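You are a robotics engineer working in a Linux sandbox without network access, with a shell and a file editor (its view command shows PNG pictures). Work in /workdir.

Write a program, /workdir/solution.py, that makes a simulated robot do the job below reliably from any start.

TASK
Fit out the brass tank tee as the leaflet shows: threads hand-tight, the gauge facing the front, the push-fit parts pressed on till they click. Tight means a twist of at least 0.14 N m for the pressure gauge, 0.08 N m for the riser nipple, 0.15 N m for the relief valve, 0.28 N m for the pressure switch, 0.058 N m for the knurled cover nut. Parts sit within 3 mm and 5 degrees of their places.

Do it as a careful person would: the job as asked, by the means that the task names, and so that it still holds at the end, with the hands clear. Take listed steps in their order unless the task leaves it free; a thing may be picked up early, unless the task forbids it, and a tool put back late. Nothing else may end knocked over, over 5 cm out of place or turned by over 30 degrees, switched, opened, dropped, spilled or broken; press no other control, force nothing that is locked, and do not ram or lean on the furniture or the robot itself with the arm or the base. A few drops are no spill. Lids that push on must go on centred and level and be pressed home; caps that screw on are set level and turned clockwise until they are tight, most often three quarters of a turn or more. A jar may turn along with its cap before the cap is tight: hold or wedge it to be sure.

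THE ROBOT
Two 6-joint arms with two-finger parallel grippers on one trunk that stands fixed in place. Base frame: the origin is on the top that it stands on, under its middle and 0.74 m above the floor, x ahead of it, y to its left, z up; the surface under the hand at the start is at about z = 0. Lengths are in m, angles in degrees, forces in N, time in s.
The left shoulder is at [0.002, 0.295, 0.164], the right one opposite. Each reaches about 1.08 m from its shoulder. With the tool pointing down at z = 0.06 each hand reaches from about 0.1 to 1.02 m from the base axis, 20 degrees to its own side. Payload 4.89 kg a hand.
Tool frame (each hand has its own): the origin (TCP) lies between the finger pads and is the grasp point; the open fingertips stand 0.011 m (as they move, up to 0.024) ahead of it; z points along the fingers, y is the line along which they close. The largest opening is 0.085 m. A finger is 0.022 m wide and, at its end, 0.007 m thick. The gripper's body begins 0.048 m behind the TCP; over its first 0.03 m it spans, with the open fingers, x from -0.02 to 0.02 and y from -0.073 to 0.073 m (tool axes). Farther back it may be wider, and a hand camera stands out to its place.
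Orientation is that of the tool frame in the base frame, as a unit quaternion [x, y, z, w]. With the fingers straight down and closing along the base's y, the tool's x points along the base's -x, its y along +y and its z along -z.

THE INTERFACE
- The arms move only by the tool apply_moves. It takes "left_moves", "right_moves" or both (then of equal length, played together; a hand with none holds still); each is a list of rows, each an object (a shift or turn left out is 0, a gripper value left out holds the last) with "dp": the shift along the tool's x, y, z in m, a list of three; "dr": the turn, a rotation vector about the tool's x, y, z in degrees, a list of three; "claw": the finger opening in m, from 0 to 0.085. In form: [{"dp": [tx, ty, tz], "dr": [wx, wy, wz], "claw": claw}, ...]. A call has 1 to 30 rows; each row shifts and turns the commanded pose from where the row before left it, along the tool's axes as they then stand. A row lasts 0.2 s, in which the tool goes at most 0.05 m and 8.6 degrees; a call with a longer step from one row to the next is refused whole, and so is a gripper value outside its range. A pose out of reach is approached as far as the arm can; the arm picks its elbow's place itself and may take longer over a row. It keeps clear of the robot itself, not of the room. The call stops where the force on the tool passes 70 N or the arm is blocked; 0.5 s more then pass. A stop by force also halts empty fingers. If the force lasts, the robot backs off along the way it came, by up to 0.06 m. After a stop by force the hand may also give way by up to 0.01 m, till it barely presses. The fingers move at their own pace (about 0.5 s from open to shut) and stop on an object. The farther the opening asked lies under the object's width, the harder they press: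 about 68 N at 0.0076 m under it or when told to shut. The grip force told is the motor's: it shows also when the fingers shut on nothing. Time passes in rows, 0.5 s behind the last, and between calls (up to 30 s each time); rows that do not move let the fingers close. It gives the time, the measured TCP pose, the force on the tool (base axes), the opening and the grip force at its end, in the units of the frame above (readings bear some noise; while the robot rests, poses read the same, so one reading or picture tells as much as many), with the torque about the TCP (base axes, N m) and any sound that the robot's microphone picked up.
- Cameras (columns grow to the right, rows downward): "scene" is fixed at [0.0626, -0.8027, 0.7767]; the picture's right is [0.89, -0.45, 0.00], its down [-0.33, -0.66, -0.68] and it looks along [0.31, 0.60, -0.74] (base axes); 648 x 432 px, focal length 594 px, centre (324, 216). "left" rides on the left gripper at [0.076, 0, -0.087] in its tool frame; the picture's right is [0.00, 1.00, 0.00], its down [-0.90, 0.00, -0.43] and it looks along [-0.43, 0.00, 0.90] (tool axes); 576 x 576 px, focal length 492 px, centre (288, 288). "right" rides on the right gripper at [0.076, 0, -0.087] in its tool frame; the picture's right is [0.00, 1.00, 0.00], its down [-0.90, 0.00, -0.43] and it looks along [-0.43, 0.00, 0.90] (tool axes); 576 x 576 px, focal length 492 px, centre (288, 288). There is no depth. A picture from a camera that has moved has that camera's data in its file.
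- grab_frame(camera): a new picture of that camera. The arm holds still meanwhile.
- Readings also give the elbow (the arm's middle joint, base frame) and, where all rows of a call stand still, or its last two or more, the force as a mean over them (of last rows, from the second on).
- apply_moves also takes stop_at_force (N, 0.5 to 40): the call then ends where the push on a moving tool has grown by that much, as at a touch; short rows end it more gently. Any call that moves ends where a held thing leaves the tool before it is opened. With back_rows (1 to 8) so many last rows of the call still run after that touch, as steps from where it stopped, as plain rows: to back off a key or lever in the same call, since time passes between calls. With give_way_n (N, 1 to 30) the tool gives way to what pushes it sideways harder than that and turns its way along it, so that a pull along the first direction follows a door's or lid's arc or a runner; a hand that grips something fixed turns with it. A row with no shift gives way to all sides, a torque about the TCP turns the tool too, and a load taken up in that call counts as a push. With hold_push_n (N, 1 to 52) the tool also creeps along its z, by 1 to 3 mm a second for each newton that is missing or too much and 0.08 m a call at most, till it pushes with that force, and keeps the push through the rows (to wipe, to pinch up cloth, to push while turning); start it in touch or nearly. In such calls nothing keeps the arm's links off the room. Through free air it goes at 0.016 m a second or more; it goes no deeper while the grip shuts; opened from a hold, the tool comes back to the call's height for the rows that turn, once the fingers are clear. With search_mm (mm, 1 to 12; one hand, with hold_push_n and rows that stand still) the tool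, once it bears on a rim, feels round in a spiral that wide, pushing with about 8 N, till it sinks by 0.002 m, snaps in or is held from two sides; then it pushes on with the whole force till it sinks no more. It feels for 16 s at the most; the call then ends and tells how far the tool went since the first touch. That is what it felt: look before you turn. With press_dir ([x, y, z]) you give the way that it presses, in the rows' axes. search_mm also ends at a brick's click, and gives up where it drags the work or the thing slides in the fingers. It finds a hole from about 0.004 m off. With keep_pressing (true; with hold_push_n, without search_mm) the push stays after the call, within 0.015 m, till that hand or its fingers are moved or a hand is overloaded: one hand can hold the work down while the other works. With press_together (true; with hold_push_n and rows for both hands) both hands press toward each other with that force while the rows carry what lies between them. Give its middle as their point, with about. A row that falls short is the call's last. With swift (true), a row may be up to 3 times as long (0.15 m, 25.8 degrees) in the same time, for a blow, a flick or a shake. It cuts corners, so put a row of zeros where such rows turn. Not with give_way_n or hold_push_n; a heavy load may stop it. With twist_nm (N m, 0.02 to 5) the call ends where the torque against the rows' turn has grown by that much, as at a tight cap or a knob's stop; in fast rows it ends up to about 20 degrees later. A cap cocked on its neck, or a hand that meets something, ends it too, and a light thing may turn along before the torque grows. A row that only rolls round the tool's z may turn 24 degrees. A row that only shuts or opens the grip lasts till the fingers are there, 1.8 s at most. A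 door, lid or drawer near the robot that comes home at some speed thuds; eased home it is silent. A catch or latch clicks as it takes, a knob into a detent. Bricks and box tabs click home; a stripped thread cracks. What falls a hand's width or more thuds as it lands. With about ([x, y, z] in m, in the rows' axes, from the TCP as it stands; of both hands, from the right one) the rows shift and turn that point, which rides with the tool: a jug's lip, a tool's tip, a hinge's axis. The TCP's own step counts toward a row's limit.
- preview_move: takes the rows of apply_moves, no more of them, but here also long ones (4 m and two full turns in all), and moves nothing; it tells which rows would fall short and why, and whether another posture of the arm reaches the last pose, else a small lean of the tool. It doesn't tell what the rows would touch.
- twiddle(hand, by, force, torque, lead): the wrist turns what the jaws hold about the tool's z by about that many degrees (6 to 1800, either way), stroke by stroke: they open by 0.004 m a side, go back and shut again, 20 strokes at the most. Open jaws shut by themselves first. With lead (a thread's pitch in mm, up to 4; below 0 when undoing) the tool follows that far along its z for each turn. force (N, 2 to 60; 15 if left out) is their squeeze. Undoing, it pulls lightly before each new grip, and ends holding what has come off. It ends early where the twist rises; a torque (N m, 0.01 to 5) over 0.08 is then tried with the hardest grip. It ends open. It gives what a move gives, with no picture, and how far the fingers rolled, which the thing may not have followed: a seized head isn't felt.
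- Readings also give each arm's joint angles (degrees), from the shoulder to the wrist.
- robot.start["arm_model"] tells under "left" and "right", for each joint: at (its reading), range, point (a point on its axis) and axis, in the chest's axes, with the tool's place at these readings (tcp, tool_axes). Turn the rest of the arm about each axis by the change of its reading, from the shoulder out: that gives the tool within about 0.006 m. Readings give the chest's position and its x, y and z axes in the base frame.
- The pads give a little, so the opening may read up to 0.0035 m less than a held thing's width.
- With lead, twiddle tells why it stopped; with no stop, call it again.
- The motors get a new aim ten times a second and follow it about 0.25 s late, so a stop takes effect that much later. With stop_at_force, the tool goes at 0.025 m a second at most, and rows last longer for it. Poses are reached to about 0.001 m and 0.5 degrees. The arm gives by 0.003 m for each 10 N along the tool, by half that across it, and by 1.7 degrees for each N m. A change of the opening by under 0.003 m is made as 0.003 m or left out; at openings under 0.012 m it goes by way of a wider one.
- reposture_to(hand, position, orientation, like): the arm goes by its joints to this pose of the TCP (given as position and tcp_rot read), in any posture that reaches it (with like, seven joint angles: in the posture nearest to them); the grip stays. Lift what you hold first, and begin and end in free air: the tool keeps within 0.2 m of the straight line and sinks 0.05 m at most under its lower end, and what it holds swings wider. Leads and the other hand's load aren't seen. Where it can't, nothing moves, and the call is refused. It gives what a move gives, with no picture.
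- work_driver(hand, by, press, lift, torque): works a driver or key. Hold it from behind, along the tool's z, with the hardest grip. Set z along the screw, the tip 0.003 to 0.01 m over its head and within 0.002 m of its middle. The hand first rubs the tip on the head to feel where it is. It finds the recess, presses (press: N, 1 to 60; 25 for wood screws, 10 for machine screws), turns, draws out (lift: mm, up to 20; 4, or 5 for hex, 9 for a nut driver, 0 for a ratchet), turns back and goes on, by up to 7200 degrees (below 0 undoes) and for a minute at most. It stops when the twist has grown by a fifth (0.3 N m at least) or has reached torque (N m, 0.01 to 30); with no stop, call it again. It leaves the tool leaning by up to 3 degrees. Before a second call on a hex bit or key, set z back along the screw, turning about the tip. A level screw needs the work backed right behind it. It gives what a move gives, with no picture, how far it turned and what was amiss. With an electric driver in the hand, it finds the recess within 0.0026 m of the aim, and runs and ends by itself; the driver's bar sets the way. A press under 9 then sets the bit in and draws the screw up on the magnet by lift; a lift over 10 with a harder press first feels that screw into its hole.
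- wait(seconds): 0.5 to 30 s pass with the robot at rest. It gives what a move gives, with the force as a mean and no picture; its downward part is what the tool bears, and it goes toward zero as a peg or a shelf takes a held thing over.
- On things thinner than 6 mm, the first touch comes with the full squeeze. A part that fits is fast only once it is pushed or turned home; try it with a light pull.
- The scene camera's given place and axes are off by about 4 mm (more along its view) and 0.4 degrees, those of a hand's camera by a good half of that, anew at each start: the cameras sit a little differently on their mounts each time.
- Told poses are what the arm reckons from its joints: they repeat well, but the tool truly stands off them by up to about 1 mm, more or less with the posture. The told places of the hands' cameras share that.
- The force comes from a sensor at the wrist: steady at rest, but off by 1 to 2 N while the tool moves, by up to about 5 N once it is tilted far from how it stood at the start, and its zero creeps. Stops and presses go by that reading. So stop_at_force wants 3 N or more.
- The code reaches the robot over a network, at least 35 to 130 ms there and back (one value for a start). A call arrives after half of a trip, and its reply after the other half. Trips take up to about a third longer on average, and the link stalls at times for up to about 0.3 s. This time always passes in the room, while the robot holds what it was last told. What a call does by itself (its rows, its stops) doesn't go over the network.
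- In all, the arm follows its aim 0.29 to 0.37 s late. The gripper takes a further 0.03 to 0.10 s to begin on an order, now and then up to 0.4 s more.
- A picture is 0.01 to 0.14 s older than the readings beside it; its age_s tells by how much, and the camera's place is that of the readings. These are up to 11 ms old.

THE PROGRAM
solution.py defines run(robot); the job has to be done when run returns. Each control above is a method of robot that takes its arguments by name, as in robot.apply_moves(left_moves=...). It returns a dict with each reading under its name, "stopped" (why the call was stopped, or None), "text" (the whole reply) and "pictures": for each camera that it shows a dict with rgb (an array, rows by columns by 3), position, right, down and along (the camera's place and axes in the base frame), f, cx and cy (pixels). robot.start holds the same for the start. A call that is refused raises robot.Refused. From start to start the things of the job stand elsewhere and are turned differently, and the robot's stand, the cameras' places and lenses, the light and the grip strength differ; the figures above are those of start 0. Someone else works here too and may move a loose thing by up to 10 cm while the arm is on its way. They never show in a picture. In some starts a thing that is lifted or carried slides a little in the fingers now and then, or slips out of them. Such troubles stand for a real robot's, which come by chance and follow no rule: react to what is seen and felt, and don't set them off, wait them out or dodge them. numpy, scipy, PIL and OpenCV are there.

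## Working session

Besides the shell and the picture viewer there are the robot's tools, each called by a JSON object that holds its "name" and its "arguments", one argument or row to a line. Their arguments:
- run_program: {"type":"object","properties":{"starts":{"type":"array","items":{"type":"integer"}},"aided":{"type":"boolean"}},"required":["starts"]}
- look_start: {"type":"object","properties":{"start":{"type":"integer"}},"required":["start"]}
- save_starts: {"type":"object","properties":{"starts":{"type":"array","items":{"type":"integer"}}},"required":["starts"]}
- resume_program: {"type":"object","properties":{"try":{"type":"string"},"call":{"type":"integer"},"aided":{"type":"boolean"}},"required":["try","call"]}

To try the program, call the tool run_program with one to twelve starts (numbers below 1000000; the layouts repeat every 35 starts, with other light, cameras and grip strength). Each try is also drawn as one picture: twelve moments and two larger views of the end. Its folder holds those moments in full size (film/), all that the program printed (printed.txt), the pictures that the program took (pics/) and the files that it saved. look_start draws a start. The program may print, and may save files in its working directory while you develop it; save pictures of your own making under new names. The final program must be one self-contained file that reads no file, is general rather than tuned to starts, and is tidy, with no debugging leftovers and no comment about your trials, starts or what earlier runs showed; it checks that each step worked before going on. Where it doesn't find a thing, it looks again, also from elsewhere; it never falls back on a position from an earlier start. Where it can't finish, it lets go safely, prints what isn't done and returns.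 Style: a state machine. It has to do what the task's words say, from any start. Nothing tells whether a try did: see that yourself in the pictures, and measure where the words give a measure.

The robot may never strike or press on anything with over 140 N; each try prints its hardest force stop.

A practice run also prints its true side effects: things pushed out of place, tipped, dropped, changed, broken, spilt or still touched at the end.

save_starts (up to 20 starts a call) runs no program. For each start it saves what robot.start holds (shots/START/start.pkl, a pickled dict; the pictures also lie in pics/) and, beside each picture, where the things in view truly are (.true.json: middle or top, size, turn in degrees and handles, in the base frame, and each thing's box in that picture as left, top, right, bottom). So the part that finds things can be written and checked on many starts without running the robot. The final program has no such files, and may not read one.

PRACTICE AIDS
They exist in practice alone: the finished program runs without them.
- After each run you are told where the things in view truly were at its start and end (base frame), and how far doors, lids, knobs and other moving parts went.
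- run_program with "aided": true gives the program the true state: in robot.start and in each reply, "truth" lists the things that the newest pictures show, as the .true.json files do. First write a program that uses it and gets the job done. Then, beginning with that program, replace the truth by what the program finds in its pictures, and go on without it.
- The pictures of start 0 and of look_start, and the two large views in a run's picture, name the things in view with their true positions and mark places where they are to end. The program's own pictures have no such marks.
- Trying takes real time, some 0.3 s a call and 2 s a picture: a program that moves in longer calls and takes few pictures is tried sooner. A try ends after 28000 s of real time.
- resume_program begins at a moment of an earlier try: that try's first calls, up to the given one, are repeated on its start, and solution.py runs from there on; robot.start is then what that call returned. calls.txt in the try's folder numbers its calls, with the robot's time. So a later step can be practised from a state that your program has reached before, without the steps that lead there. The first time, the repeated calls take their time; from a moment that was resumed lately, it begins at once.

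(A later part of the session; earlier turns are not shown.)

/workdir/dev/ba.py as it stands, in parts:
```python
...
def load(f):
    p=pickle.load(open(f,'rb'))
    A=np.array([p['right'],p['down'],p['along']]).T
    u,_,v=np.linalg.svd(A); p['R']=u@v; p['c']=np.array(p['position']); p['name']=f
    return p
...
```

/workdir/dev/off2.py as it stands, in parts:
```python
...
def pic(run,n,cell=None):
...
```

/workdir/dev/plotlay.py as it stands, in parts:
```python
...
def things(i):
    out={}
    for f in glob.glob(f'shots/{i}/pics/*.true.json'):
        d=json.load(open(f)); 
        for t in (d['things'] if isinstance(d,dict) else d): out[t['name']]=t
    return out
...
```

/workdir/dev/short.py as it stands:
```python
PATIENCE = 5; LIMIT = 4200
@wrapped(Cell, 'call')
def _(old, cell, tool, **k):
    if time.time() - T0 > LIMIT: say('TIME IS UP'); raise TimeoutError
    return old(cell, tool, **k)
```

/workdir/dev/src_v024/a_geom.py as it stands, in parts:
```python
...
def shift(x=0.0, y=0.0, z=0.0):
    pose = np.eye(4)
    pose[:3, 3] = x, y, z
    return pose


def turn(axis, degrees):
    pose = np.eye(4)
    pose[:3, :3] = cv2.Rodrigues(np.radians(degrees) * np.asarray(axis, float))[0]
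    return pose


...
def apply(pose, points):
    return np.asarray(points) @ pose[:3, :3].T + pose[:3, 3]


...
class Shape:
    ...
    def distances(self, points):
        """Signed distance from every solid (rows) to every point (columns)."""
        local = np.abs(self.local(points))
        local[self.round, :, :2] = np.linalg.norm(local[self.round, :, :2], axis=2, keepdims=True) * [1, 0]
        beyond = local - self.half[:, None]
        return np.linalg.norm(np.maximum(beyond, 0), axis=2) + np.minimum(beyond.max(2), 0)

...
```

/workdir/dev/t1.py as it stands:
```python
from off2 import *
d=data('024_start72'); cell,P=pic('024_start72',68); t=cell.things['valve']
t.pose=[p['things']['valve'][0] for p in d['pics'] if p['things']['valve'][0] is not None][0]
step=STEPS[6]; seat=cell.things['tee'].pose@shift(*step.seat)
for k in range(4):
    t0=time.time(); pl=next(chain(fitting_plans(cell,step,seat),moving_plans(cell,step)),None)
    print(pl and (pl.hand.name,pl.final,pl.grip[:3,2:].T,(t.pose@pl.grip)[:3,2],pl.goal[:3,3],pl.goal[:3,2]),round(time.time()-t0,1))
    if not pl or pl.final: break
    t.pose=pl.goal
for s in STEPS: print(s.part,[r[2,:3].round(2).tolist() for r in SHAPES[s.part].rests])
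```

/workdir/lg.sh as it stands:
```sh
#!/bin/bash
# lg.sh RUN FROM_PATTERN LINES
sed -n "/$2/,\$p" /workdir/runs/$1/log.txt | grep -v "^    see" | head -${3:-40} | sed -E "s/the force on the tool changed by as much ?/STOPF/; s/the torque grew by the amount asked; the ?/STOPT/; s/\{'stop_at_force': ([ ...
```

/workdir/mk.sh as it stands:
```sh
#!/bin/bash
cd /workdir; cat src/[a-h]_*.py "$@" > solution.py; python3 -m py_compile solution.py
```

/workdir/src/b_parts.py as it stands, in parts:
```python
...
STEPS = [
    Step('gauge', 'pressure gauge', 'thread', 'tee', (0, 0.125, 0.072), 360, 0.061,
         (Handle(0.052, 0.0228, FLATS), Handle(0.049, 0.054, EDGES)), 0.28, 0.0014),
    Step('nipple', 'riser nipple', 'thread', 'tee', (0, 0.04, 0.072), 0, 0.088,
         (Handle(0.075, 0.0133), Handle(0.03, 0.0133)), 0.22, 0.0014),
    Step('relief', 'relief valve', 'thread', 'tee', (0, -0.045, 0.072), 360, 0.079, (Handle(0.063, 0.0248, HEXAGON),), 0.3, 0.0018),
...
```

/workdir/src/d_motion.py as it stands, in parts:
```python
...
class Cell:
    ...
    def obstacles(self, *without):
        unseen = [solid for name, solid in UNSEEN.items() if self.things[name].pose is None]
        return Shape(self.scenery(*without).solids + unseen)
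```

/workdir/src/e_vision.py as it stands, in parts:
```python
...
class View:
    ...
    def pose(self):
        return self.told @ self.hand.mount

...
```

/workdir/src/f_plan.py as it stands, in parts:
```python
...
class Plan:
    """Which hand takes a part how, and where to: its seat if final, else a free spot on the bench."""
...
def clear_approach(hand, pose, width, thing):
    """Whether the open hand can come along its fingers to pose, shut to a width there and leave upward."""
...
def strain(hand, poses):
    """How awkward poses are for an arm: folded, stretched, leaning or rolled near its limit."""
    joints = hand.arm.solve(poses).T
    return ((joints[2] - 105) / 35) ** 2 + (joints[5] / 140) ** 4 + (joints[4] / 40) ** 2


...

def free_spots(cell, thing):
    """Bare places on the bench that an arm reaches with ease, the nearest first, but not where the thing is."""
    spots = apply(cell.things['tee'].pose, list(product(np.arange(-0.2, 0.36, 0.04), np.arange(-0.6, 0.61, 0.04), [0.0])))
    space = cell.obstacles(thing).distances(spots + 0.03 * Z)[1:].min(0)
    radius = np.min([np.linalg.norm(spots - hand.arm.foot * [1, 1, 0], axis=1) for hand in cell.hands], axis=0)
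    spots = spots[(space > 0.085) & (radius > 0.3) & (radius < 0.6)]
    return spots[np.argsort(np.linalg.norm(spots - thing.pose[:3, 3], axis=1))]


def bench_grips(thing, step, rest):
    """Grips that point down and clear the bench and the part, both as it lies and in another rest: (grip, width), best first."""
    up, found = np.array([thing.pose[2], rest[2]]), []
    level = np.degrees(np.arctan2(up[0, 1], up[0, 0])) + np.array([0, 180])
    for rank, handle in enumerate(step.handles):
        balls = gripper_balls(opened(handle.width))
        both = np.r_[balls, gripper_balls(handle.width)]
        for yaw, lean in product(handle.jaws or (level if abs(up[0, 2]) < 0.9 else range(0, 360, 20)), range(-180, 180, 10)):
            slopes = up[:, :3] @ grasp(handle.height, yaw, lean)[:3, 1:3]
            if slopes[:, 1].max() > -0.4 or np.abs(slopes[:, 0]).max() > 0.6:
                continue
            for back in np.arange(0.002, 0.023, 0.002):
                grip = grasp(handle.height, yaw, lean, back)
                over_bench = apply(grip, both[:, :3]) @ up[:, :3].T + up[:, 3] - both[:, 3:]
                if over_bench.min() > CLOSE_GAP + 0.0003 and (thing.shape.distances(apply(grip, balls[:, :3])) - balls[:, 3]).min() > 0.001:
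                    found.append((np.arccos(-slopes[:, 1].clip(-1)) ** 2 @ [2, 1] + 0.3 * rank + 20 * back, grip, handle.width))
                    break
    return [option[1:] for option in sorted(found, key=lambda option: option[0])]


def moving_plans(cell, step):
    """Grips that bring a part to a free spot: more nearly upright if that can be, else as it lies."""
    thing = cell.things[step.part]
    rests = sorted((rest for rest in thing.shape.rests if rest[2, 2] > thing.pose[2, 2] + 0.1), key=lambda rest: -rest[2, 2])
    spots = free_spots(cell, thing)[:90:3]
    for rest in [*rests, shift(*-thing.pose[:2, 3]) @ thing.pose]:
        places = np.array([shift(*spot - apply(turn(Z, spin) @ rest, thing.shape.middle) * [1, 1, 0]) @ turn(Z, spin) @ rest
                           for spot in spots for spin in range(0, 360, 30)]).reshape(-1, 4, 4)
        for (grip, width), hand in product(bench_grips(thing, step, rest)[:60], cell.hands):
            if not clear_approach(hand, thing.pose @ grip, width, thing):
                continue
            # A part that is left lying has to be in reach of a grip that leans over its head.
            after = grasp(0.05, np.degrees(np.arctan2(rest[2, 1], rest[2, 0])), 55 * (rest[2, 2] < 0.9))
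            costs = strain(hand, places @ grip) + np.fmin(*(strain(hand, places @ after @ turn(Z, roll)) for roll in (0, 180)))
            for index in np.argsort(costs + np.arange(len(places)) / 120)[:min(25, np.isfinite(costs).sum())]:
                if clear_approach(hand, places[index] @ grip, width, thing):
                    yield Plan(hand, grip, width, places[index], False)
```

```bash
cd /workdir; python - <<'EOF'
s=open('src/f_plan.py').read()
i=s.index('def free_spots'); j=s.index('def bench_grips')
s=s[:i]+'''def free_spots(cell, thing):
    """Bare places on the bench that an arm reaches with ease, the roomiest and nearest first."""
    spots = apply(cell.things['tee'].pose, list(product(np.arange(-0.2, 0.31, 0.05), np.arange(-0.55, 0.56, 0.05), [0.0])))
    space = cell.obstacles(thing).distances(spots + 0.03 * Z)[1:].min(0)
    radius = np.min([np.linalg.norm(spots - hand.arm.foot * [1, 1, 0], axis=1) for hand in cell.hands], axis=0)
    worth = np.minimum(space, 0.14) - 0.1 * np.linalg.norm(spots - thing.pose[:3, 3], axis=1)
    return [spots[k] for k in np.argsort(-worth) if space[k] > 0.085 and 0.3 < radius[k] < 0.6]


'''+s[j:]
i=s.index('def moving_plans')
s=s[:i]+'''def moving_plans(cell, step):
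    """Grips that bring a part to a free spot: upright if that can be, else less head down, else as it lies."""
    thing, spots = cell.things[step.part], free_spots(cell, cell.things[step.part])[:30]
    upright, *others = sorted(thing.shape.rests, key=lambda rest: -rest[2, 2])
    halfway = [rest for rest in others if thing.pose[2, 2] < -0.3 < rest[2, 2]]
    for rest in [upright, *halfway, shift(*-thing.pose[:2, 3]) @ thing.pose]:
        centred = shift(*-apply(rest, thing.shape.middle)[:2]) @ rest
        places = np.array([shift(*spot) @ turn(Z, spin) @ centred for spot in spots for spin in range(0, 360, 30)]).reshape(-1, 4, 4)
        # A part that is left lying has to be within reach of the grip that stands it up.
        sequels = [] if rest is upright else [grip for grip, _ in bench_grips(thing.shape, step, rest, upright)[:2]]
        for (grip, width), hand in product(bench_grips(thing.shape, step, thing.pose, rest)[:60], cell.hands):
            if not clear_approach(hand, thing.pose @ grip, width, thing):
                continue
            costs = strain(hand, places @ grip) + np.arange(len(places)) / 120
            for place in places[np.argsort(costs)[:min(60, np.isfinite(costs).sum())]]:
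                onward = (clear_approach(either, place @ sequel, width, thing) for either, sequel in product(cell.hands, sequels))
                if clear_approach(hand, place @ grip, width, thing) and (not sequels or any(onward)):
                    yield Plan(hand, grip, width, place, False)
'''
s=s.replace('''def bench_grips(thing, step, rest):
    """Grips that point down and clear the bench and the part, both as it lies and in another rest: (grip, width), best first."""
    up, found = np.array([thing.pose[2], rest[2]]), []''','''def bench_grips(shape, step, rest, next_rest):
    """Grips that point down and clear both the bench and the part in two of its rests: (grip, width), best first."""
    up, found = np.array([rest[2], next_rest[2]]), []''').replace("(thing.shape.distances(apply(grip, balls","(shape.distances(apply(grip, balls")
open('src/f_plan.py','w').write(s)
EOF
cd dev; python t1.py | head -8; cat > t2.py <<'EOF'
from off2 import *
cell,P=pic('024_start72',68)
for s in STEPS:
    t=cell.things[s.part]; keep=t.pose; out=[]
    for r in t.shape.rests:
        t.pose=shift(.45,.33)@turn(Z,40)@r; n=0; t0=time.time()
        while n<4 and t.pose[2,2]<.97:
            pl=next(moving_plans(cell,s),None); n+=1
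            if not pl: n=9; break
            t.pose=pl.goal
        out.append(f"{r[2,:3].round(1).tolist()}:{n}".replace(' ','').replace('0.','.').replace('.0','0')+(f'({time.time()-t0:.0f}s)' if time.time()-t0>3 else ''))
    print(s.part,*out); t.pose=keep
EOF
python t2.py
```

```text
('left', False, array([[ 0.2165, -0.9763, -0.    ],
       [-0.0017,  0.0078,  0.017 ]]), array([ 0.0013,  0.0066, -1.    ]), array([0.6077, 0.2883, 0.0171]), array([-0.9817,  0.1906, -0.0067])) 0.2
('left', False, array([[ 0.1875, -0.8455, -0.5   ],
       [-0.0022,  0.0101,  0.072 ]]), array([ 0.4965, -0.0964, -0.8626]), array([ 0.5708,  0.3476, -0.0001]), array([0., 0., 1.])) 0.1
('left', True, array([[ 0.   ,  0.   , -1.   ],
       [ 0.   ,  0.   ,  0.076]]), array([ 0.,  0., -1.]), array([ 0.2667, -0.2251,  0.083 ]), array([0.0001, 0.0002, 1.    ])) 0.3
gauge [[0.0, 0.0, 1.0], [1.0, 0.0, 0.0], [-1.0, -0.0, 0.0], [-0.04, -0.9, 0.43], [-0.04, 0.9, 0.43], [-0.55, 0.72, 0.43], [-0.55, -0.72, 0.43], [-0.04, -0.92, -0.38], [-0.04, 0.92, -0.38], [-0.04, 0.61, -0.79], [-0.04, -0.61, -0.79], [-0.04, -0.13, -0.99], [-0.45, 0.71, -0.54], [-0.45, -0.71, -0.54], [-0.45, 0.34, -0.82], [-0.45, -0.34, -0.82]]
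nipple [[0.0, 0.0, 1.0], [-0.38, 0.92, 0.0], [-0.0, -0.0, -1.0]]
gauge [0,0,10]:0 [10,0,0]:1 [-10,-0,0]:1 [-0,-.9,.4]:1 [-0,.9,.4]:1 [-.5,.7,.4]:1 [-.5,-.7,.4]:1 [-0,-.9,-.4]:2 [-0,.9,-.4]:1 [-0,.6,-.8]:2 [-0,-.6,-.8]:2 [-0,-.1,-10]:2 [-.5,.7,-.5]:2 [-.5,-.7,-.5]:2 [-.5,.3,-.8]:2 [-.5,-.3,-.8]:2
nipple [0,0,10]:0 [-.4,.9,0]:4 [-0,-0,-10]:4
relief [0,0,10]:0 [.1,10,-0]:4 [.1,-10,-0]:4 [-.4,.9,-0]:2 [-.4,-.9,-0]:1 [-.8,-.6,-0]:4 [-.8,.6,-0]:4 [-10,.1,-0]:2 [10,0,0]:1 [.9,-.4,-.3]:2 [.9,.4,-.3]:2 [-0,0,-10]:2
switch [0,0,10]:0 [.9,0,-.3]:2 [-.9,0,-.3]:2 [.7,0,.7]:1 [-.7,0,.7]:1 [0,.5,.9]:1 [0,-.5,.9]:1 [0,-.8,-.6]:2 [0,.8,-.6]:2 [-0,0,-10]:4
cover [0,0,10]:0 [0,0,-10]:2 [-10,-0,0]:9 [10,0,0]:9 [0,10,0]:1 [0,-10,0]:1
nut [0,0,10]:0 [-.6,-.8,0]:4 [0,0,-10]:4 [-.3,-.7,-.6]:4
valve [0,0,10]:0 [-.2,-10,0]:1 [-.2,10,0]:1 [-.6,.8,0]:1 [-.6,-.8,0]:1 [-.9,.4,0]:1 [-.9,-.4,0]:1 [.9,0,-.5]:2 [.9,0,.5]:1 [10,0,0]:1 [.6,-.5,-.6]:2 [.6,.5,-.6]:2 [.6,-.5,.6]:1 [.6,.5,.6]:1 [0,0,-10]:2
pipe [0,0,10]:0 [-.4,-.9,0]:1 [-0,0,-10]:2
cap [0,0,10]:0 [-0,0,-10]:2 [-.1,-10,0]:1 [-.8,-.3,-.6]:4
```

```bash
cd /workdir; sed -i 's/np.arange(0.002, 0.023, 0.002)/np.arange(0.002, 0.027, 0.001)/' src/f_plan.py; cd dev; python t2.py | grep -E "^(nip|rel|nut|cap)"; cd ..; ./mk.sh dev/spy.py dev/short.py
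```

```text
nipple [0,0,10]:0 [-.4,.9,0]:1 [-0,-0,-10]:4
relief [0,0,10]:0 [.1,10,-0]:4 [.1,-10,-0]:1 [-.4,.9,-0]:2 [-.4,-.9,-0]:1 [-.8,-.6,-0]:1 [-.8,.6,-0]:2 [-10,.1,-0]:2 [10,0,0]:1 [.9,-.4,-.3]:2 [.9,.4,-.3]:2 [-0,0,-10]:2
nut [0,0,10]:0 [-.6,-.8,0]:1 [0,0,-10]:4 [-.3,-.7,-.6]:2
cap [0,0,10]:0 [-0,0,-10]:2 [-.1,-10,0]:1 [-.8,-.3,-.6]:4
```

{"name": "run_program", "arguments": {
  "starts": [72,108,48,180],
  "aided": true
}}

```text
start 72: the program ran to its end; ended at 1417 s after 577 calls; force stops 0; side effects: none; picture: runs/027_start72/film.png
truly, at the start (base frame, m): switch cover middle [0.042, -0.16, 0.026], turned 55.0 degrees; pressure gauge middle [0.216, 0.19, 0.067], turned -90.0 degrees; relief valve middle [0.373, 0.19, 0.067], turned -90.0 degrees; riser nipple middle [0.296, 0.19, 0.057], turned -90.0 degrees; pressure switch middle [0.246, -0.39, 0.064], turned -90.0 degrees; knurled cover nut middle [0.34, -0.519, 0.008], turned 102.0 degrees; push-fit ball valve middle [0.121, 0.037, 0.019], turned 169.0 degrees; blue pipe stub middle [0.361, -0.39, 0.061], turned -90.0 degrees; push-fit end cap middle [0.291, 0.308, 0.016], turned -51.0 degrees; leaflet middle [0.601, -0.069, 0.133], turned -74.0 degrees
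truly, at the end (base frame, m): switch cover middle [0.267, -0.061, 0.218], turned 84.0 degrees; pressure gauge middle [0.266, 0.025, 0.11], turned -90.0 degrees; relief valve middle [0.263, -0.145, 0.109], turned -90.0 degrees; pressure switch middle [0.266, -0.06, 0.208], turned -96.0 degrees; knurled cover nut middle [0.266, -0.06, 0.252], turned -12.0 degrees; push-fit ball valve middle [0.258, -0.225, 0.124], turned -90.0 degrees; blue pipe stub middle [0.266, -0.225, 0.195], turned -44.0 degrees; push-fit end cap middle [0.266, -0.225, 0.241], turned -102.0 degrees
pressure switch: the switch is no longer where it was
switch cover: no free way for the left arm
All parts are fitted.

start 108: the program ran to its end; ended at 1793 s after 617 calls; force stops 0; side effects: none; picture: runs/027_start108/film.png
truly, at the start (base frame, m): switch cover middle [0.364, -0.559, 0.026], turned 104.0 degrees; pressure gauge middle [0.216, 0.19, 0.067], turned -90.0 degrees; relief valve middle [0.373, 0.19, 0.067], turned -90.0 degrees; riser nipple middle [0.296, 0.19, 0.057], turned -90.0 degrees; pressure switch middle [0.246, -0.39, 0.064], turned -90.0 degrees; knurled cover nut middle [0.294, -0.568, 0.008], turned -20.0 degrees; push-fit ball valve middle [0.428, 0.099, 0.019], turned 14.0 degrees; blue pipe stub middle [0.361, -0.39, 0.061], turned -90.0 degrees; push-fit end cap middle [0.274, 0.302, 0.016], turned -54.0 degrees; leaflet middle [0.571, -0.216, 0.133], turned -72.0 degrees
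truly, at the end (base frame, m): switch cover middle [0.367, -0.549, 0.026], turned 113.0 degrees; pressure gauge middle [0.266, 0.025, 0.11], turned -90.0 degrees; relief valve middle [0.263, -0.145, 0.109], turned -90.0 degrees; riser nipple middle [0.266, -0.06, 0.122], turned -90.0 degrees; pressure switch middle [0.266, -0.06, 0.208], turned -90.0 degrees; knurled cover nut middle [0.294, -0.568, 0.008], turned -20.0 degrees; push-fit ball valve middle [0.428, 0.099, 0.019], turned 14.0 degrees; blue pipe stub middle [0.361, -0.39, 0.061], turned -90.0 degrees; push-fit end cap middle [0.274, 0.302, 0.016], turned -54.0 degrees; leaflet middle [0.571, -0.216, 0.133], turned -72.0 degrees
relief valve: it does not come out again
relief valve: it does not come out again
switch cover: the cover slipped out of the fingers
switch cover: no grip reaches it
switch cover: no grip reaches it
switch cover: no grip reaches it
switch cover: no grip reaches it
Not done: switch cover, knurled cover nut, ball valve, blue pipe, end cap

start 48: the program ran to its end; ended at 1146 s after 459 calls; force stops 0; side effects: none; picture: runs/027_start48/film.png
truly, at the start (base frame, m): switch cover middle [0.434, -0.549, 0.026], turned -174.0 degrees; pressure gauge middle [0.266, 0.14, 0.067], turned -90.0 degrees; relief valve middle [0.423, 0.14, 0.067], turned -90.0 degrees; riser nipple middle [0.346, 0.14, 0.057], turned -90.0 degrees; pressure switch middle [0.296, -0.44, 0.064], turned -90.0 degrees; push-fit ball valve middle [0.192, 0.315, 0.019], turned 85.0 degrees; blue pipe stub middle [0.411, -0.44, 0.061], turned -90.0 degrees; push-fit end cap middle [0.091, 0.007, 0.016], turned 59.0 degrees; leaflet middle [0.563, -0.145, 0.133], turned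 -71.0 degrees
truly, at the end (base frame, m): switch cover middle [0.316, -0.11, 0.218], turned -90.0 degrees; pressure gauge middle [0.317, -0.025, 0.11], turned -90.0 degrees; relief valve middle [0.313, -0.195, 0.109], turned -89.0 degrees; pressure switch middle [0.316, -0.11, 0.208], turned -90.0 degrees; knurled cover nut middle [0.233, -0.274, 0.007], turned -98.0 degrees; push-fit ball valve middle [0.192, 0.315, 0.019], turned 85.0 degrees; blue pipe stub middle [0.411, -0.44, 0.061], turned -90.0 degrees; push-fit end cap middle [0.091, 0.007, 0.016], turned 59.0 degrees
pressure gauge: the gauge is no longer where it was
pressure switch: the fingers did not get it
pressure switch: no free way for the left arm
knurled cover nut: no free way for the left arm
knurled cover nut: no free way for the left arm
knurled cover nut: no free way for the left arm
knurled cover nut: no free way for the left arm
knurled cover nut: the nut slipped out of the fingers
Not done: knurled cover nut, ball valve, blue pipe, end cap

start 180: the program ran to its end; ended at 941 s after 368 calls; force stops 0; side effects: none; picture: runs/027_start180/film.png
truly, at the start (base frame, m): switch cover middle [0.504, -0.587, 0.026], turned 156.0 degrees; pressure gauge middle [0.216, 0.09, 0.067], turned -90.0 degrees; relief valve middle [0.373, 0.09, 0.067], turned -90.0 degrees; riser nipple middle [0.296, 0.09, 0.057], turned -90.0 degrees; pressure switch middle [0.246, -0.49, 0.064], turned -90.0 degrees; push-fit ball valve middle [0.111, -0.007, 0.019], turned -155.0 degrees; blue pipe stub middle [0.361, -0.49, 0.061], turned -90.0 degrees; push-fit end cap middle [0.34, 0.173, 0.016], turned 136.0 degrees; leaflet middle [0.499, -0.219, 0.133], turned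 -99.0 degrees
truly, at the end (base frame, m): switch cover middle [0.504, -0.587, 0.026], turned 156.0 degrees; pressure switch middle [0.244, -0.49, 0.064], turned -89.0 degrees; push-fit ball valve middle [0.111, -0.007, 0.019], turned -155.0 degrees; blue pipe stub middle [0.361, -0.49, 0.061], turned -90.0 degrees; leaflet middle [0.499, -0.219, 0.133], turned -99.0 degrees
pressure gauge: the gauge is no longer where it was
pressure switch: the fingers did not get it
pressure switch: the fingers did not get it
pressure switch: no free way for the left arm
pressure switch: no free way for the left arm
pressure switch: the fingers did not get it
Not done: pressure switch, switch cover, knurled cover nut, ball valve, blue pipe, end cap
```

```bash
cd /workdir; ./lg.sh 027_start72 "^carry switch" 200 175 | grep -vE "t0\.(12|28|22|3) .* $|^(find|choose_grip|  plan)" | head -90
```

```text
carry switch left t=617 real=587
 fit 37 L0.37 s0.59 [-0.6 0.4 0.3] [ 0. -0. -0.] [266.8 -60.6 233.3] y-0.1  true [0.267,-0.059,0.277] y0 t0 z0.233
 fit 37 L0.39 s0.63 [1.2 0.3 0.6] [ 0.2 0.1 -0. ] [266.8 -58.8 233. ] y-0.1  true [0.267,-0.059,0.277] y0 t0 z0.233
 fit 37 L0.27 s0.42 [-1.7 0.2 -5.7] [ 0.3 -5.7 0.1] [266.6 -61.7 232.3] y-0.2 up[-0. -0.1 1. ] true [0.267,-0.059,0.277] y0 t0 z0.233
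start_thread switch left t=626 real=597
 . l {search: 8} p[0.2665,-0.0614,0.2181] r-38.9 F[-11.5,31.3,12.9] M-0.05 w0.046 ["left joints allow a turn about the tools z of: [130.0,-210.0]",: [0.0003,-0.0008,-0.0001]]
 . l t0.45 p[0.2656,-0.0612,0.218] r-78.3 F[-12.9,33.1,12.6] M0.09 w0.046 
 . l f7 p[0.2654,-0.0608,0.2181] r-78.3 F[-0.2,2.8,-1.9] M0.0 w0.046 STOPF
tighten switch left t=651 real=621
 . l t0.45 p[0.2657,-0.0591,0.2177] r-15.6 F[-1.1,9.9,3.7] M0.06 w0.046 
 . l t0.45 p[0.2663,-0.0588,0.2176] r-49.0 F[0.8,9.7,1.5] M0.05 w0.046 
 . l t0.45 p[0.2663,-0.0588,0.2176] r-51.2 F[1.4,9.7,1.3] M0.07 w0.046 
 . l t0.45 p[0.2669,-0.0606,0.2172] r-166.0 F[2.5,1.6,1.4] M0.06 w0.046 
 . l t0.45 p[0.2658,-0.0595,0.2179] r-15.9 F[0.9,-0.4,0.7] M0.07 w0.046 
 . l t0.45 p[0.266,-0.0594,0.2178] r-49.1 F[1.1,1.3,0.9] M0.07 w0.046 
 . l t0.45 p[0.266,-0.0594,0.2178] r-51.3 F[-0.1,0.8,1.3] M0.07 w0.046 
 . l t0.45 p[0.2662,-0.0599,0.2173] r-166.3 F[4.7,-2.0,0.7] M0.07 w0.046 
 . l t0.45 p[0.2658,-0.0594,0.2182] r-16.0 F[1.3,1.0,1.3] M0.07 w0.046 
 . l t0.45 p[0.2662,-0.0593,0.2179] r-49.0 F[-0.1,1.3,0.9] M0.01 w0.046 
 . l t0.45 p[0.2662,-0.0593,0.2179] r-51.2 F[0.9,0.7,1.4] M0.07 w0.046 
 . l t0.45 p[0.2665,-0.0604,0.2176] r-166.0 F[1.4,0.6,0.8] M0.08 w0.046 
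 . l t0.45 p[0.2662,-0.0599,0.2183] r-16.1 F[0.2,0.8,0.7] M0.05 w0.046 
 . l t0.45 p[0.2662,-0.0599,0.2182] r-48.9 F[-0.8,1.4,0.4] M0.07 w0.046 
 . l t0.45 p[0.2662,-0.0599,0.2182] r-51.1 F[0.3,0.7,1.3] M0.06 w0.046 
 . l t0.45 p[0.2662,-0.0599,0.2178] r-166.4 F[-0.3,0.8,1.7] M0.05 w0.046 
 . l t0.45 p[0.2662,-0.0597,0.2185] r-15.8 F[0.9,1.2,1.4] M0.06 w0.046 
 . l t0.45 p[0.2663,-0.0597,0.2183] r-48.8 F[0.3,0.6,1.4] M0.07 w0.046 
 . l t0.45 p[0.2663,-0.0597,0.2183] r-51.5 F[-0.2,1.3,1.0] M0.07 w0.046 
 . l t0.45 p[0.2663,-0.0596,0.2181] r-166.0 F[0.5,-3.8,1.7] M0.07 w0.046 
 . l t0.45 p[0.2664,-0.0598,0.2191] r-15.6 F[0.8,-3.0,0.3] M0.16 w0.046 
 . l t0.45 p[0.2664,-0.0599,0.2189] r-44.8 F[-0.5,0.2,1.2] M0.05 w0.046 STOPT
 . l t0.45 p[0.2662,-0.06,0.2191] r-44.8 F[-0.1,0.7,1.2] M0.1 w0.046 STOPT
release switch left t=783 real=738
check switch left t=786 real=740
 fit 38 L0.00 s0.43 [0.2 0.2 0. ] [ 0. 0. -1.6] [266.5 -59.8 164. ] y-1.6  true [0.266,-0.06,0.208] y-6 t0 z0.164
SETBACK check the switch is no longer where it was true [0.266,-0.06,0.208] y-6 t0 z0.164
recover switch left t=786 real=741
 located switch 40 [265.7 -60.2 164. ] y-7.2  true [0.266,-0.06,0.208] y-6 t0 z0.164
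 plan True grip [ 0. 0. 49.] y-90.0 up[ 0. 0. -1.] goal [266.2 -60. 164. ] y-0.1 
pick switch left t=797 real=758
 fit 41 L0.20 s0.70 [0.5 0.1 0. ] [0. 0. 0.7] [266.2 -60.1 164. ] y-6.4  true [0.266,-0.06,0.208] y-6 t0 z0.164
 fit 42 L0.00 s0.57 [0.2 0.1 0. ] [-0. -0. 0.5] [266.4 -60. 164. ] y-6.0  true [0.266,-0.06,0.208] y-6 t0 z0.164
 . l f12 p[0.266,-0.0603,0.2142] r-44.1 F[-0.2,1.0,1.0] M-0.01 w0.046 STOPF
tighten switch left t=815 real=772
 . l t0.45 p[0.2661,-0.0604,0.2149] r135.6 F[-0.2,0.6,2.2] M0.08 w0.046 STOPT
 . l t0.45 p[0.266,-0.0604,0.2149] r135.5 F[-0.1,0.6,1.8] M0.12 w0.046 STOPT
release switch left t=826 real=780
check switch left t=828 real=782
 fit 43 L0.34 s0.64 [ 0.4 0.6 -0. ] [ 0. 0. -6.2] [266.6 -59.4 164. ] y-6.2  true [0.266,-0.06,0.208] y-6 t0 z0.164
 plan False grip [ 0. 0.3 32. ] y90.0 up[ 0.17 0. -0.98] goal [566.6 299.7 -0.1] y-90.0 
pick cover left t=828 real=783
 fit 44 L0.72 s0.75 [ 0.3 -0.3 -0. ] [-0. 0. -0.2] [ 42.4 -160.4 -0.1] y144.3  true [0.042,-0.16,0.026] y145 t0 z0.0
 fit 45 L0.46 s0.64 [-0.3 0.3 -0. ] [-0. 0. 0.8] [ 42. -160.1 -0.1] y145.2  true [0.042,-0.16,0.026] y145 t0 z0.0
carry cover left t=853 real=800
SETBACK carry no free way for the left arm true [0.042,-0.16,0.098] y145 t0 z0.072
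recover cover left t=853 real=815
carry cover left t=871 real=833
 fit 46 L0.54 s0.80 [-0.7 -0.2 1.6] [-0. -0. 0.] [567.9 298.9 68.6] y-90.2  true [0.567,0.299,0.096] y-91 t0 z0.07
 fit 46 L0.58 s0.87 [-0.8 -0.1 1.9] [-0.2 0.1 0.3] [567.9 298.9 68.4] y-90.5  true [0.567,0.299,0.096] y-91 t0 z0.07
 fit 46 L0.58 s0.86 [ 0.4 -0.2 -5. ] [-0.3 0.1 0.3] [567.9 298.9 68.3] y-90.5  true [0.567,0.299,0.096] y-91 t0 z0.07
set_down cover left t=889 real=858
 . l f4 p[0.5665,0.2995,0.0325] r-1.7 F[1.1,2.2,3.1] M0.05 w0.056 STOPF
 fit 47 L0.56 s0.56 [ 0.3 -0.6 -0. ] [ 0. -0. -0.6] [567. 299.1 -0.1] y-90.6  true [0.567,0.299,0.026] y-91 t0 z0.0
 plan True grip [ 0. 0. 45.] y90.0 up[ 0. 0. -1.] goal [266.2 -60. 192. ] y173.8 
pick cover left t=897 real=866
 fit 48 L0.68 s0.72 [ 0.1 0.5 -0. ] [ 0. 0. -0.2] [567.1 299.5 -0.1] y-90.8  true [0.567,0.299,0.026] y-91 t0 z0.0
 fit 49 L0.39 s0.56 [-0.2 0.1 0. ] [0. 0. 0.1] [566.9 299.7 -0.1] y-90.6  true [0.567,0.299,0.026] y-91 t0 z0.0
carry cover left t=911 real=878
 fit 50 L0.00 s0.78 [-0.5 0.4 1.1] [ 0. -0. -0.] [267.1 -61.2 260. ] y173.9  true [0.267,-0.061,0.287] y174 t0 z0.261
 fit 50 L0.00 s0.86 [-0.6 0.4 1.1] [-0. -0.5 -0.1] [267.1 -61.4 260. ] y173.9  true [0.267,-0.061,0.287] y174 t0 z0.261
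 fit 50 L0.00 s0.41 [-0.6 0.4 -0.8] [ 0. -0.2 0.1] [267.1 -61.4 254.9] y173.8  true [0.267,-0.061,0.287] y174 t0 z0.261
slide_on cover left t=923 real=893
 . l f4 p[0.2668,-0.0603,0.2368] r-44.2 F[0.9,0.9,1.4] M0.0 w0.056 STOPF
release cover left t=928 real=898
check cover left t=930 real=899
 fit 51 L0.22 s0.62 [ 0.7 -0.4 -0. ] [0. 0. 0.2] [267. -60.4 192. ] y174.0  true [0.267,-0.06,0.218] y174 t0 z0.192
 plan False grip [-1.7 -3. 27.7] y60.0 up[-0.17 0. -0.98] goal [ 465.7 -600.2 0.2] y180.0 
pick nut right t=930 real=901
 fit 52 L0.72 s0.77 [-0.3 -0.7 -0. ] [ 0. -0. 0.] [ 340.1 -520.1 0. ] y14.4  true [0.34,-0.519,0.008] y-168 t0 z0.0
 fit 53 L0.58 s0.68 [ 0.1 0.2 -0. ] [ 0. -0. 0.] [ 340.2 -519.9 0. ] y14.4  true [0.34,-0.519,0.008] y-168 t0 z0.0
carry nut right t=950 real=915
 fit 54 L0.53 s0.63 [2. 0.3 0.5] [ 0. -0. -0.] [ 467.7 -598.5 70.9] y-179.8  true [0.467,-0.599,0.078] y-5 t0 z0.07
 fit 54 L0.47 s0.58 [2.4 0.1 1.5] [ 0.1 11.3 -0. ] [ 467.7 -598.2 69.9] y-179.3 up[-0.1 -0.17 0.98] true [0.467,-0.599,0.078] y-5 t0 z0.07
 fit 54 L0.47 s0.57 [ 0.5 0.1 -4.6] [ 0.1 10.9 -0. ] [ 467.3 -598.9 69.3] y-179.3 up[-0.09 -0.17 0.98] true [0.467,-0.599,0.078] y-5 t0 z0.07
set_down nut right t=958 real=925
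 . r f4 p[0.4662,-0.5986,0.0292] r83.8 F[0.6,-0.2,0.8] M0.04 w0.0148 STOPF
 fit 55 L0.65 s0.75 [-0.8 -0.9 0. ] [-0. 0. -0.] [ 464.9 -601.2 0.2] y-180.0  true [0.465,-0.601,0.008] y-6 t0 z0.0
 plan True grip [ 0. 0. 28.] y135.0 up[ 0. 0. -1.] goal [266.2 -60. 244. ] y-96.2 
pick nut right t=966 real=932
 fit 56 L0.71 s0.75 [-0.4 0.3 -0. ] [-0. -0. 0.] [ 464.5 -600.8 0.2] y-180.0  true [0.465,-0.601,0.008] y-6 t0 z0.0
```

```bash
cd /workdir; for s in 72 108 48 180; do echo == $s; grep -E "search|STOPT|torque grew|^SETBACK|^(start_thread|unscrew|check)" runs/027_start$s/log.txt | sed -E "s/the torque grew by the amount asked; the ?/STOPT/; s/\{'twist_nm': ([0-9.]+)\}/t\1/; s/, /,/g; s/ +/ /g; s/\"left joints[^\"]*\",?//; s/\"right joints[^\"]*\",?//; s/the (left|right) tool went since the first touch//; s/it sank and bears again,or is held from/SANK/; s/'//g; s/t=.*//; s/p\[[-0-9.]+,[-0-9.]+,/z/" | grep -vE "^(start_thread|check)" | cut -c1-130 | head -24; done; python - <<'EOF'
import pickle
for s in (72,108,48):
    d=pickle.load(open(f'/workdir/runs/027_start{s}/pics.pkl','rb')); last=None; out=[]
    for p in d['pics']:
        k=p['known']; v=(k.get('nipple',{}).get('yaw'),k.get('switch',{}).get('yaw'))
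        if v!=last and p['state']: out.append((p['state'][0][:5],p['state'][1],v)); last=v
    print(s,out)
EOF
```

```text
== 72
 . r {search: 8} z0.1368] r-40.5 F[0.1,1.7,0.4] M0.03 w0.0228 SANK [: [0.0,-0.0001,0.0]]
 . r t0.28 z0.1373] r140.0 F[0.8,0.7,0.1] M0.0 w0.0232 STOPT
 . r {search: 8} z0.1643] r-1.6 F[24.1,-57.9,9.7] M0.08 w0.0137 [: [-0.0001,0.001,-0.0006]]
 . r t0.22 z0.1651] r-151.2 F[-0.6,-0.4,0.0] M-0.14 w0.0131 STOPT
 . r t0.22 z0.1653] r-148.3 F[1.7,0.8,-0.2] M-0.11 w0.0137 STOPT
 . l {search: 8} z0.1567] r-3.3 F[-1.0,0.6,2.2] M0.01 w0.0249 SANK [: [0.0,0.0001,0.0]]
 . l t0.3 z0.1549] r-3.4 F[0.7,0.6,0.9] M-0.09 w0.0253 STOPT
 . l {search: 8} z0.2181] r-38.9 F[-11.5,31.3,12.9] M-0.05 w0.046 [: [0.0003,-0.0008,-0.0001]]
 . l t0.45 z0.2189] r-44.8 F[-0.5,0.2,1.2] M0.05 w0.046 STOPT
 . l t0.45 z0.2191] r-44.8 F[-0.1,0.7,1.2] M0.1 w0.046 STOPT
SETBACK check the switch is no longer where it was true [0.266,-0.06,0.208] y-6 t0 z0.164
 . l t0.45 z0.2149] r135.6 F[-0.2,0.6,2.2] M0.08 w0.046 STOPT
 . l t0.45 z0.2149] r135.5 F[-0.1,0.6,1.8] M0.12 w0.046 STOPT
SETBACK carry no free way for the left arm true [0.042,-0.16,0.098] y145 t0 z0.072
 . r {search: 8} z0.277] r2.1 F[0.1,2.7,-0.5] M0.03 w0.0156 SANK [: [-0.0003,-0.0007,0.0001]]
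 . r t0.12 z0.2778] r-57.3 F[-0.5,0.6,-1.2] M-0.1 w0.0156 STOPT
 . r t0.12 z0.278] r-54.0 F[-0.3,1.0,0.1] M0.03 w0.0152 STOPT
 . r {search: 15} z0.2389] r0.2 F[-0.5,0.7,1.0] M0.03 w0.022 SANK [: [0.001,-0.0003,-0.0215]]
== 108
 . r {search: 8} z0.1366] r-40.4 F[-3.7,-20.4,11.2] M0.03 w0.0228 [: [0.0,-0.0001,0.0]]
 . r t0.28 z0.1368] r139.6 F[0.1,0.8,0.2] M0.02 w0.0228 STOPT
 . r {search: 8} z0.1655] r-3.1 F[-0.7,-0.8,1.5] M0.02 w0.0132 SANK [: [0.0,-0.001,-0.0024]]
 . r t0.22 z0.1629] r-115.1 F[0.5,0.6,-0.1] M-0.01 w0.0135 STOPT
 . l {search: 8} z0.1564] r-3.0 F[9.3,-3.7,-1.9] M0.03 w0.0248 [: [-0.0031,0.0039,0.0]]
 . l t0.3 z0.1554] r-18.2 F[-0.6,-0.6,0.9] M-0.02 w0.0251 STOPT
 . l t0.3 z0.1554] r-18.2 F[0.0,-0.5,0.3] M-0.02 w0.0251 STOPT
unscrew relief left 
SETBACK unscrew it does not come out again true [0.267,-0.143,0.115] y-132 t0 z0.077
 . l {search: 8} z0.1554] r-62.7 F[-3.7,9.1,9.2] M0.0 w0.0248 [: [0.0009,-0.0006,0.0004]]
 . l t0.3 z0.1554] r-18.4 F[-0.2,-0.5,0.6] M-0.02 w0.0251 STOPT
 . l t0.3 z0.1554] r-18.5 F[0.1,-0.6,1.1] M0.07 w0.0251 STOPT
unscrew relief left 
SETBACK unscrew it does not come out again true [0.267,-0.143,0.115] y-131 t0 z0.077
 . l {search: 8} z0.1556] r57.5 F[-1.4,0.4,1.6] M0.05 w0.0248 SANK [: [0.0,0.0,0.0]]
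 . l t0.3 z0.1549] r-3.1 F[-0.5,-0.6,0.8] M-0.01 w0.0251 STOPT
 . l {search: 8} z0.221] r-37.9 F[-13.6,39.2,13.4] M-0.02 w0.0459 [: [0.0004,-0.0009,-0.0002]]
 . l t0.45 z0.2187] r-38.4 F[-0.9,-0.7,0.8] M0.1 w0.0459 STOPT
SETBACK pick the cover slipped out of the fingers true [0.367,-0.549,0.026] y-157 t0 z0.0
SETBACK choose_grip no grip reaches it true [0.367,-0.549,0.026] y-157 t0 z0.0
SETBACK choose_grip no grip reaches it true [0.367,-0.549,0.026] y-157 t0 z0.0
SETBACK choose_grip no grip reaches it true [0.367,-0.549,0.026] y-157 t0 z0.0
SETBACK choose_grip no grip reaches it true [0.367,-0.549,0.026] y-157 t0 z0.0
== 48
SETBACK pick the gauge is no longer where it was true [0.266,0.14,0.067] y0 t0 z0.029
 . r {search: 8} z0.1374] r-48.6 F[-3.3,-10.9,12.3] M0.02 w0.0228 [: [-0.0001,0.0002,-0.0004]]
 . r t0.28 z0.1373] r131.1 F[0.0,0.1,0.4] M0.0 w0.0232 STOPT
 . l {search: 8} z0.1649] r-9.2 F[4.8,-17.0,-2.3] M-0.01 w0.0133 [: [-0.0003,0.0004,-0.0004]]
 . l t0.22 z0.1642] r107.4 F[-1.3,-0.7,0.4] M-0.06 w0.0133 STOPT
 . l t0.22 z0.1642] r106.7 F[-0.4,-1.1,-0.1] M-0.13 w0.0133 STOPT
 . l {search: 8} z0.1568] r-4.0 F[1.4,0.6,-1.5] M0.01 w0.0247 SANK [: [-0.0001,-0.0001,0.0]]
 . l t0.3 z0.1543] r-4.0 F[-0.6,-0.2,-0.2] M-0.08 w0.0251 STOPT
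SETBACK pick the fingers did not get it true [0.297,-0.44,0.064] y0 t0 z0.02
SETBACK carry no free way for the left arm true [0.298,-0.438,0.131] y0 t0 z0.087
 . l {search: 5} z0.0692] r156.0 F[-0.9,-0.5,-2.2] M0.0 w0.046 SANK [: [-0.0005,0.0008,-0.0176]]
 . l {search: 8} z0.2182] r-38.6 F[1.8,-0.4,-2.7] M0.05 w0.046 SANK [: [-0.0003,-0.0001,0.0]]
 . l t0.45 z0.218] r-39.1 F[0.8,-0.3,0.5] M0.13 w0.046 STOPT
SETBACK pick no free way for the left arm true [0.21,-0.288,0.008] y-110 t0 z0.0
SETBACK pick no free way for the left arm true [0.21,-0.288,0.008] y-110 t0 z0.0
SETBACK pick no free way for the left arm true [0.21,-0.288,0.008] y-110 t0 z0.0
SETBACK pick no free way for the left arm true [0.21,-0.288,0.008] y-110 t0 z0.0
SETBACK carry the nut slipped out of the fingers true [0.233,-0.274,0.007] y-8 t90 z-0.003
== 180
SETBACK pick the gauge is no longer where it was true [0.216,0.09,0.067] y0 t0 z0.029
 . l {search: 8} z0.1376] r-37.0 F[-0.2,-0.2,0.5] M-0.03 w0.0229 SANK [: [0.0005,0.0027,-0.0042]]
 . l t0.28 z0.1373] r-37.7 F[0.6,0.6,0.6] M-0.08 w0.0233 STOPT
 . l {search: 8} z0.1639] r13.0 F[2.0,-1.3,1.3] M-0.04 w0.0133 SANK [: [-0.0002,0.0002,0.0]]
 . l t0.22 z0.1649] r158.6 F[-1.0,0.9,0.7] M-0.13 w0.0133 STOPT
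 . l t0.22 z0.1648] r157.3 F[-0.5,0.5,0.0] M-0.14 w0.0133 STOPT
 . l {search: 8} z0.1572] r1.3 F[0.0,0.9,0.7] M-0.03 w0.0248 SANK [: [-0.0001,0.0001,0.0]]
 . l t0.3 z0.1543] r1.2 F[0.7,0.8,0.5] M-0.12 w0.0252 STOPT
SETBACK pick the fingers did not get it true [0.245,-0.49,0.064] y0 t0 z0.02
SETBACK pick the fingers did not get it true [0.244,-0.49,0.064] y1 t0 z0.02
SETBACK pick no free way for the left arm true [0.244,-0.49,0.064] y1 t0 z0.02
SETBACK pick no free way for the left arm true [0.244,-0.49,0.064] y1 t0 z0.02
SETBACK pick the fingers did not get it true [0.244,-0.49,0.064] y1 t0 z0.02
72 [('look_', 'gauge', (-90.0, -90.0)), ('check', 'nipple', (-84.0, -90.0)), ('check', 'switch', (-90.0, -96.0))]
108 [('look_', 'gauge', (-90.0, -90.0)), ('carry', 'nipple', (-91.0, -90.0)), ('check', 'nipple', (-90.0, -90.0))]
48 [('look_', 'gauge', (-90.0, -90.0)), ('carry', 'nipple', (-135.0, -90.0))]
```

```bash
cd /workdir; ./lg.sh 027_start48 "^pick gauge" 5 170; ./lg.sh 027_start180 "^pick gauge" 5 170; ./lg.sh 027_start48 "^choose_grip switch" 18 170;  ./lg.sh 027_start180 "^choose_grip switch" 7 170; ./lg.sh 027_start108 "^choose_grip cover" 9 170; ./lg.sh 027_start48 "^choose_grip nut" 40 150 | grep -vE "^(find|choose|recover)"
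```

```text
pick gauge right t=298 real=290
 fit 53 L0.19 s0.25 [0. 0.4 0. ] [-0. -0. -0.5] [269.8 136.6 29. ] y-0.6  true [0.266,0.14,0.067] y0 t0 z0.029
SETBACK pick the gauge is no longer where it was true [0.266,0.14,0.067] y0 t0 z0.029
recover gauge right t=306 real=296
find gauge right t=310 real=298
pick gauge left t=350 real=328
 fit 53 L0.09 s0.31 [ 0.9 -1.7 0. ] [-0. 0. 0.2] [219.9 90.6 29. ] y0.2  true [0.216,0.09,0.067] y0 t0 z0.029
SETBACK pick the gauge is no longer where it was true [0.216,0.09,0.067] y0 t0 z0.029
recover gauge left t=359 real=335
find gauge left t=362 real=337
choose_grip switch None t=743 real=688
 plan False grip [ 0. 1.6 41.9] y90.0 up[ 0.17 0. -0.98] goal [166.6 -99.5 -0. ] y-150.0 
pick switch left t=743 real=688
 fit 67 L0.66 s0.73 [-0.7 2.3 0. ] [-0. 0. 0.5] [ 295.8 -439.8 20. ] y0.1  true [0.296,-0.44,0.064] y0 t0 z0.02
 fit 68 L0.47 s0.57 [0.1 0.4 0. ] [-0. 0. 0.] [ 295.9 -439.4 20. ] y0.1  true [0.296,-0.44,0.064] y0 t0 z0.02
SETBACK pick the fingers did not get it true [0.297,-0.44,0.064] y0 t0 z0.02
recover switch left t=759 real=701
find switch left t=762 real=703
 located switch 69 [ 298.2 -439.4 20. ] y-0.1  true [0.297,-0.44,0.064] y0 t0 z0.02
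choose_grip switch None t=777 real=716
 plan False grip [ 0. 0. 43.] y90.0 up[ 0. 0. -1.] goal [166.6 -99.5 -0. ] y180.0 
pick switch left t=777 real=716
 fit 70 L0.55 s0.62 [-1.6 0.5 0. ] [0. 0. 0.1] [ 296.6 -439. 20. ] y-0.0  true [0.297,-0.44,0.064] y0 t0 z0.02
 fit 71 L0.47 s0.58 [0.3 0.2 0. ] [-0. 0. -0.1] [ 296.9 -438.7 20.1] y-0.1  true [0.297,-0.44,0.064] y0 t0 z0.02
carry switch left t=807 real=739
SETBACK carry no free way for the left arm true [0.298,-0.438,0.131] y0 t0 z0.087
recover switch left t=812 real=756
carry switch left t=812 real=756
choose_grip switch None t=778 real=694
 plan False grip [ 0. 1.6 41.9] y90.0 up[ 0.17 0. -0.98] goal [565.8 150.6 0.1] y-120.0 
pick switch left t=778 real=695
 fit 67 L0.66 s0.73 [-2.6 -0.1 0. ] [-0. 0. -0.] [ 245.6 -489.4 20. ] y0.0  true [0.246,-0.49,0.064] y0 t0 z0.02
 fit 68 L0.49 s0.55 [0.2 0.2 0. ] [0. 0. 0.4] [ 245.7 -489.2 20. ] y0.5  true [0.246,-0.49,0.064] y0 t0 z0.02
SETBACK pick the fingers did not get it true [0.245,-0.49,0.064] y0 t0 z0.02
recover switch left t=798 real=710
choose_grip cover None t=1749 real=1557
 plan True grip [ 0. 0. 45.] y-90.0 up[ 0. 0. -1.] goal [265.5 -59.2 192. ] y179.5 
pick cover right t=1749 real=1557
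 fit 42 L0.59 s0.61 [ 0.8 -0.1 -0. ] [-0. -0. 0.9] [ 364.5 -558.3 -0. ] y14.4  true [0.364,-0.559,0.026] y-166 t0 z0.0
 fit 43 L0.53 s0.57 [ 0.1 -0.5 -0. ] [-0. -0. -0.1] [ 364.6 -558.7 -0.1] y14.3  true [0.364,-0.559,0.026] y-166 t0 z0.0
 . r {} p[0.3649,-0.5584,0.1169] r27.8 F[-0.2,0.3,-0.6] M0.02 w0.0059 the held thing left the tool; the comman 
SETBACK pick the cover slipped out of the fingers true [0.367,-0.549,0.026] y-157 t0 z0.0
recover cover right t=1766 real=1571
find cover right t=1769 real=1573
 plan False grip [ 5.5 -4.6 27.7] y140.0 up[-0.34 0. -0.94] goal [166.6 -99.5 -0. ] y-120.0 
pick nut left t=1056 real=968
SETBACK pick no free way for the left arm true [0.21,-0.288,0.008] y-110 t0 z0.0
 plan False grip [ 5.5 -4.6 27.7] y140.0 up[-0.34 0. -0.94] goal [166.6 -99.5 -0. ] y-120.0 
pick nut left t=1068 real=978
SETBACK pick no free way for the left arm true [0.21,-0.288,0.008] y-110 t0 z0.0
 plan False grip [ 5.5 -4.6 27.7] y140.0 up[-0.34 0. -0.94] goal [166.6 -99.5 -0. ] y-120.0 
pick nut left t=1076 real=987
SETBACK pick no free way for the left arm true [0.21,-0.288,0.008] y-110 t0 z0.0
 plan False grip [ 5.5 -4.6 27.7] y140.0 up[-0.34 0. -0.94] goal [166.6 -99.5 -0. ] y-120.0 
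pick nut left t=1084 real=997
SETBACK pick no free way for the left arm true [0.21,-0.288,0.008] y-110 t0 z0.0
 plan False grip [ 5.5 -4.6 27.7] y140.0 up[-0.34 0. -0.94] goal [166.6 -99.5 -0. ] y-120.0 
pick nut left t=1092 real=1006
 fit 82 L0.67 s0.76 [-1. -0.6 -0. ] [ 0. 0. -0.] [ 210.1 -287.8 -0. ] y4.0  true [0.21,-0.288,0.008] y-110 t0 z0.0
 fit 83 L0.64 s0.72 [-0.2 -0.1 -0. ] [-0. -0. -0.] [ 209.9 -287.9 -0. ] y4.0  true [0.21,-0.288,0.008] y-110 t0 z0.0
carry nut left t=1118 real=1026
 . l {} p[0.2042,-0.2663,0.1126] r-101.3 F[-0.1,-0.7,-0.3] M-0.03 w0.0 the held thing left the tool; the comman 
SETBACK carry the nut slipped out of the fingers true [0.233,-0.274,0.007] y-8 t90 z-0.003
finish nut None t=1128 real=1036
END {cover: true [0.316,-0.11,0.218] y0 t0 z0.192,gauge: true [0.317,-0.025,0.11] y0 t0 z0.072,relief: true [0.313,-0.195,0.109] y1 t0 z0.072,nipple: 
```

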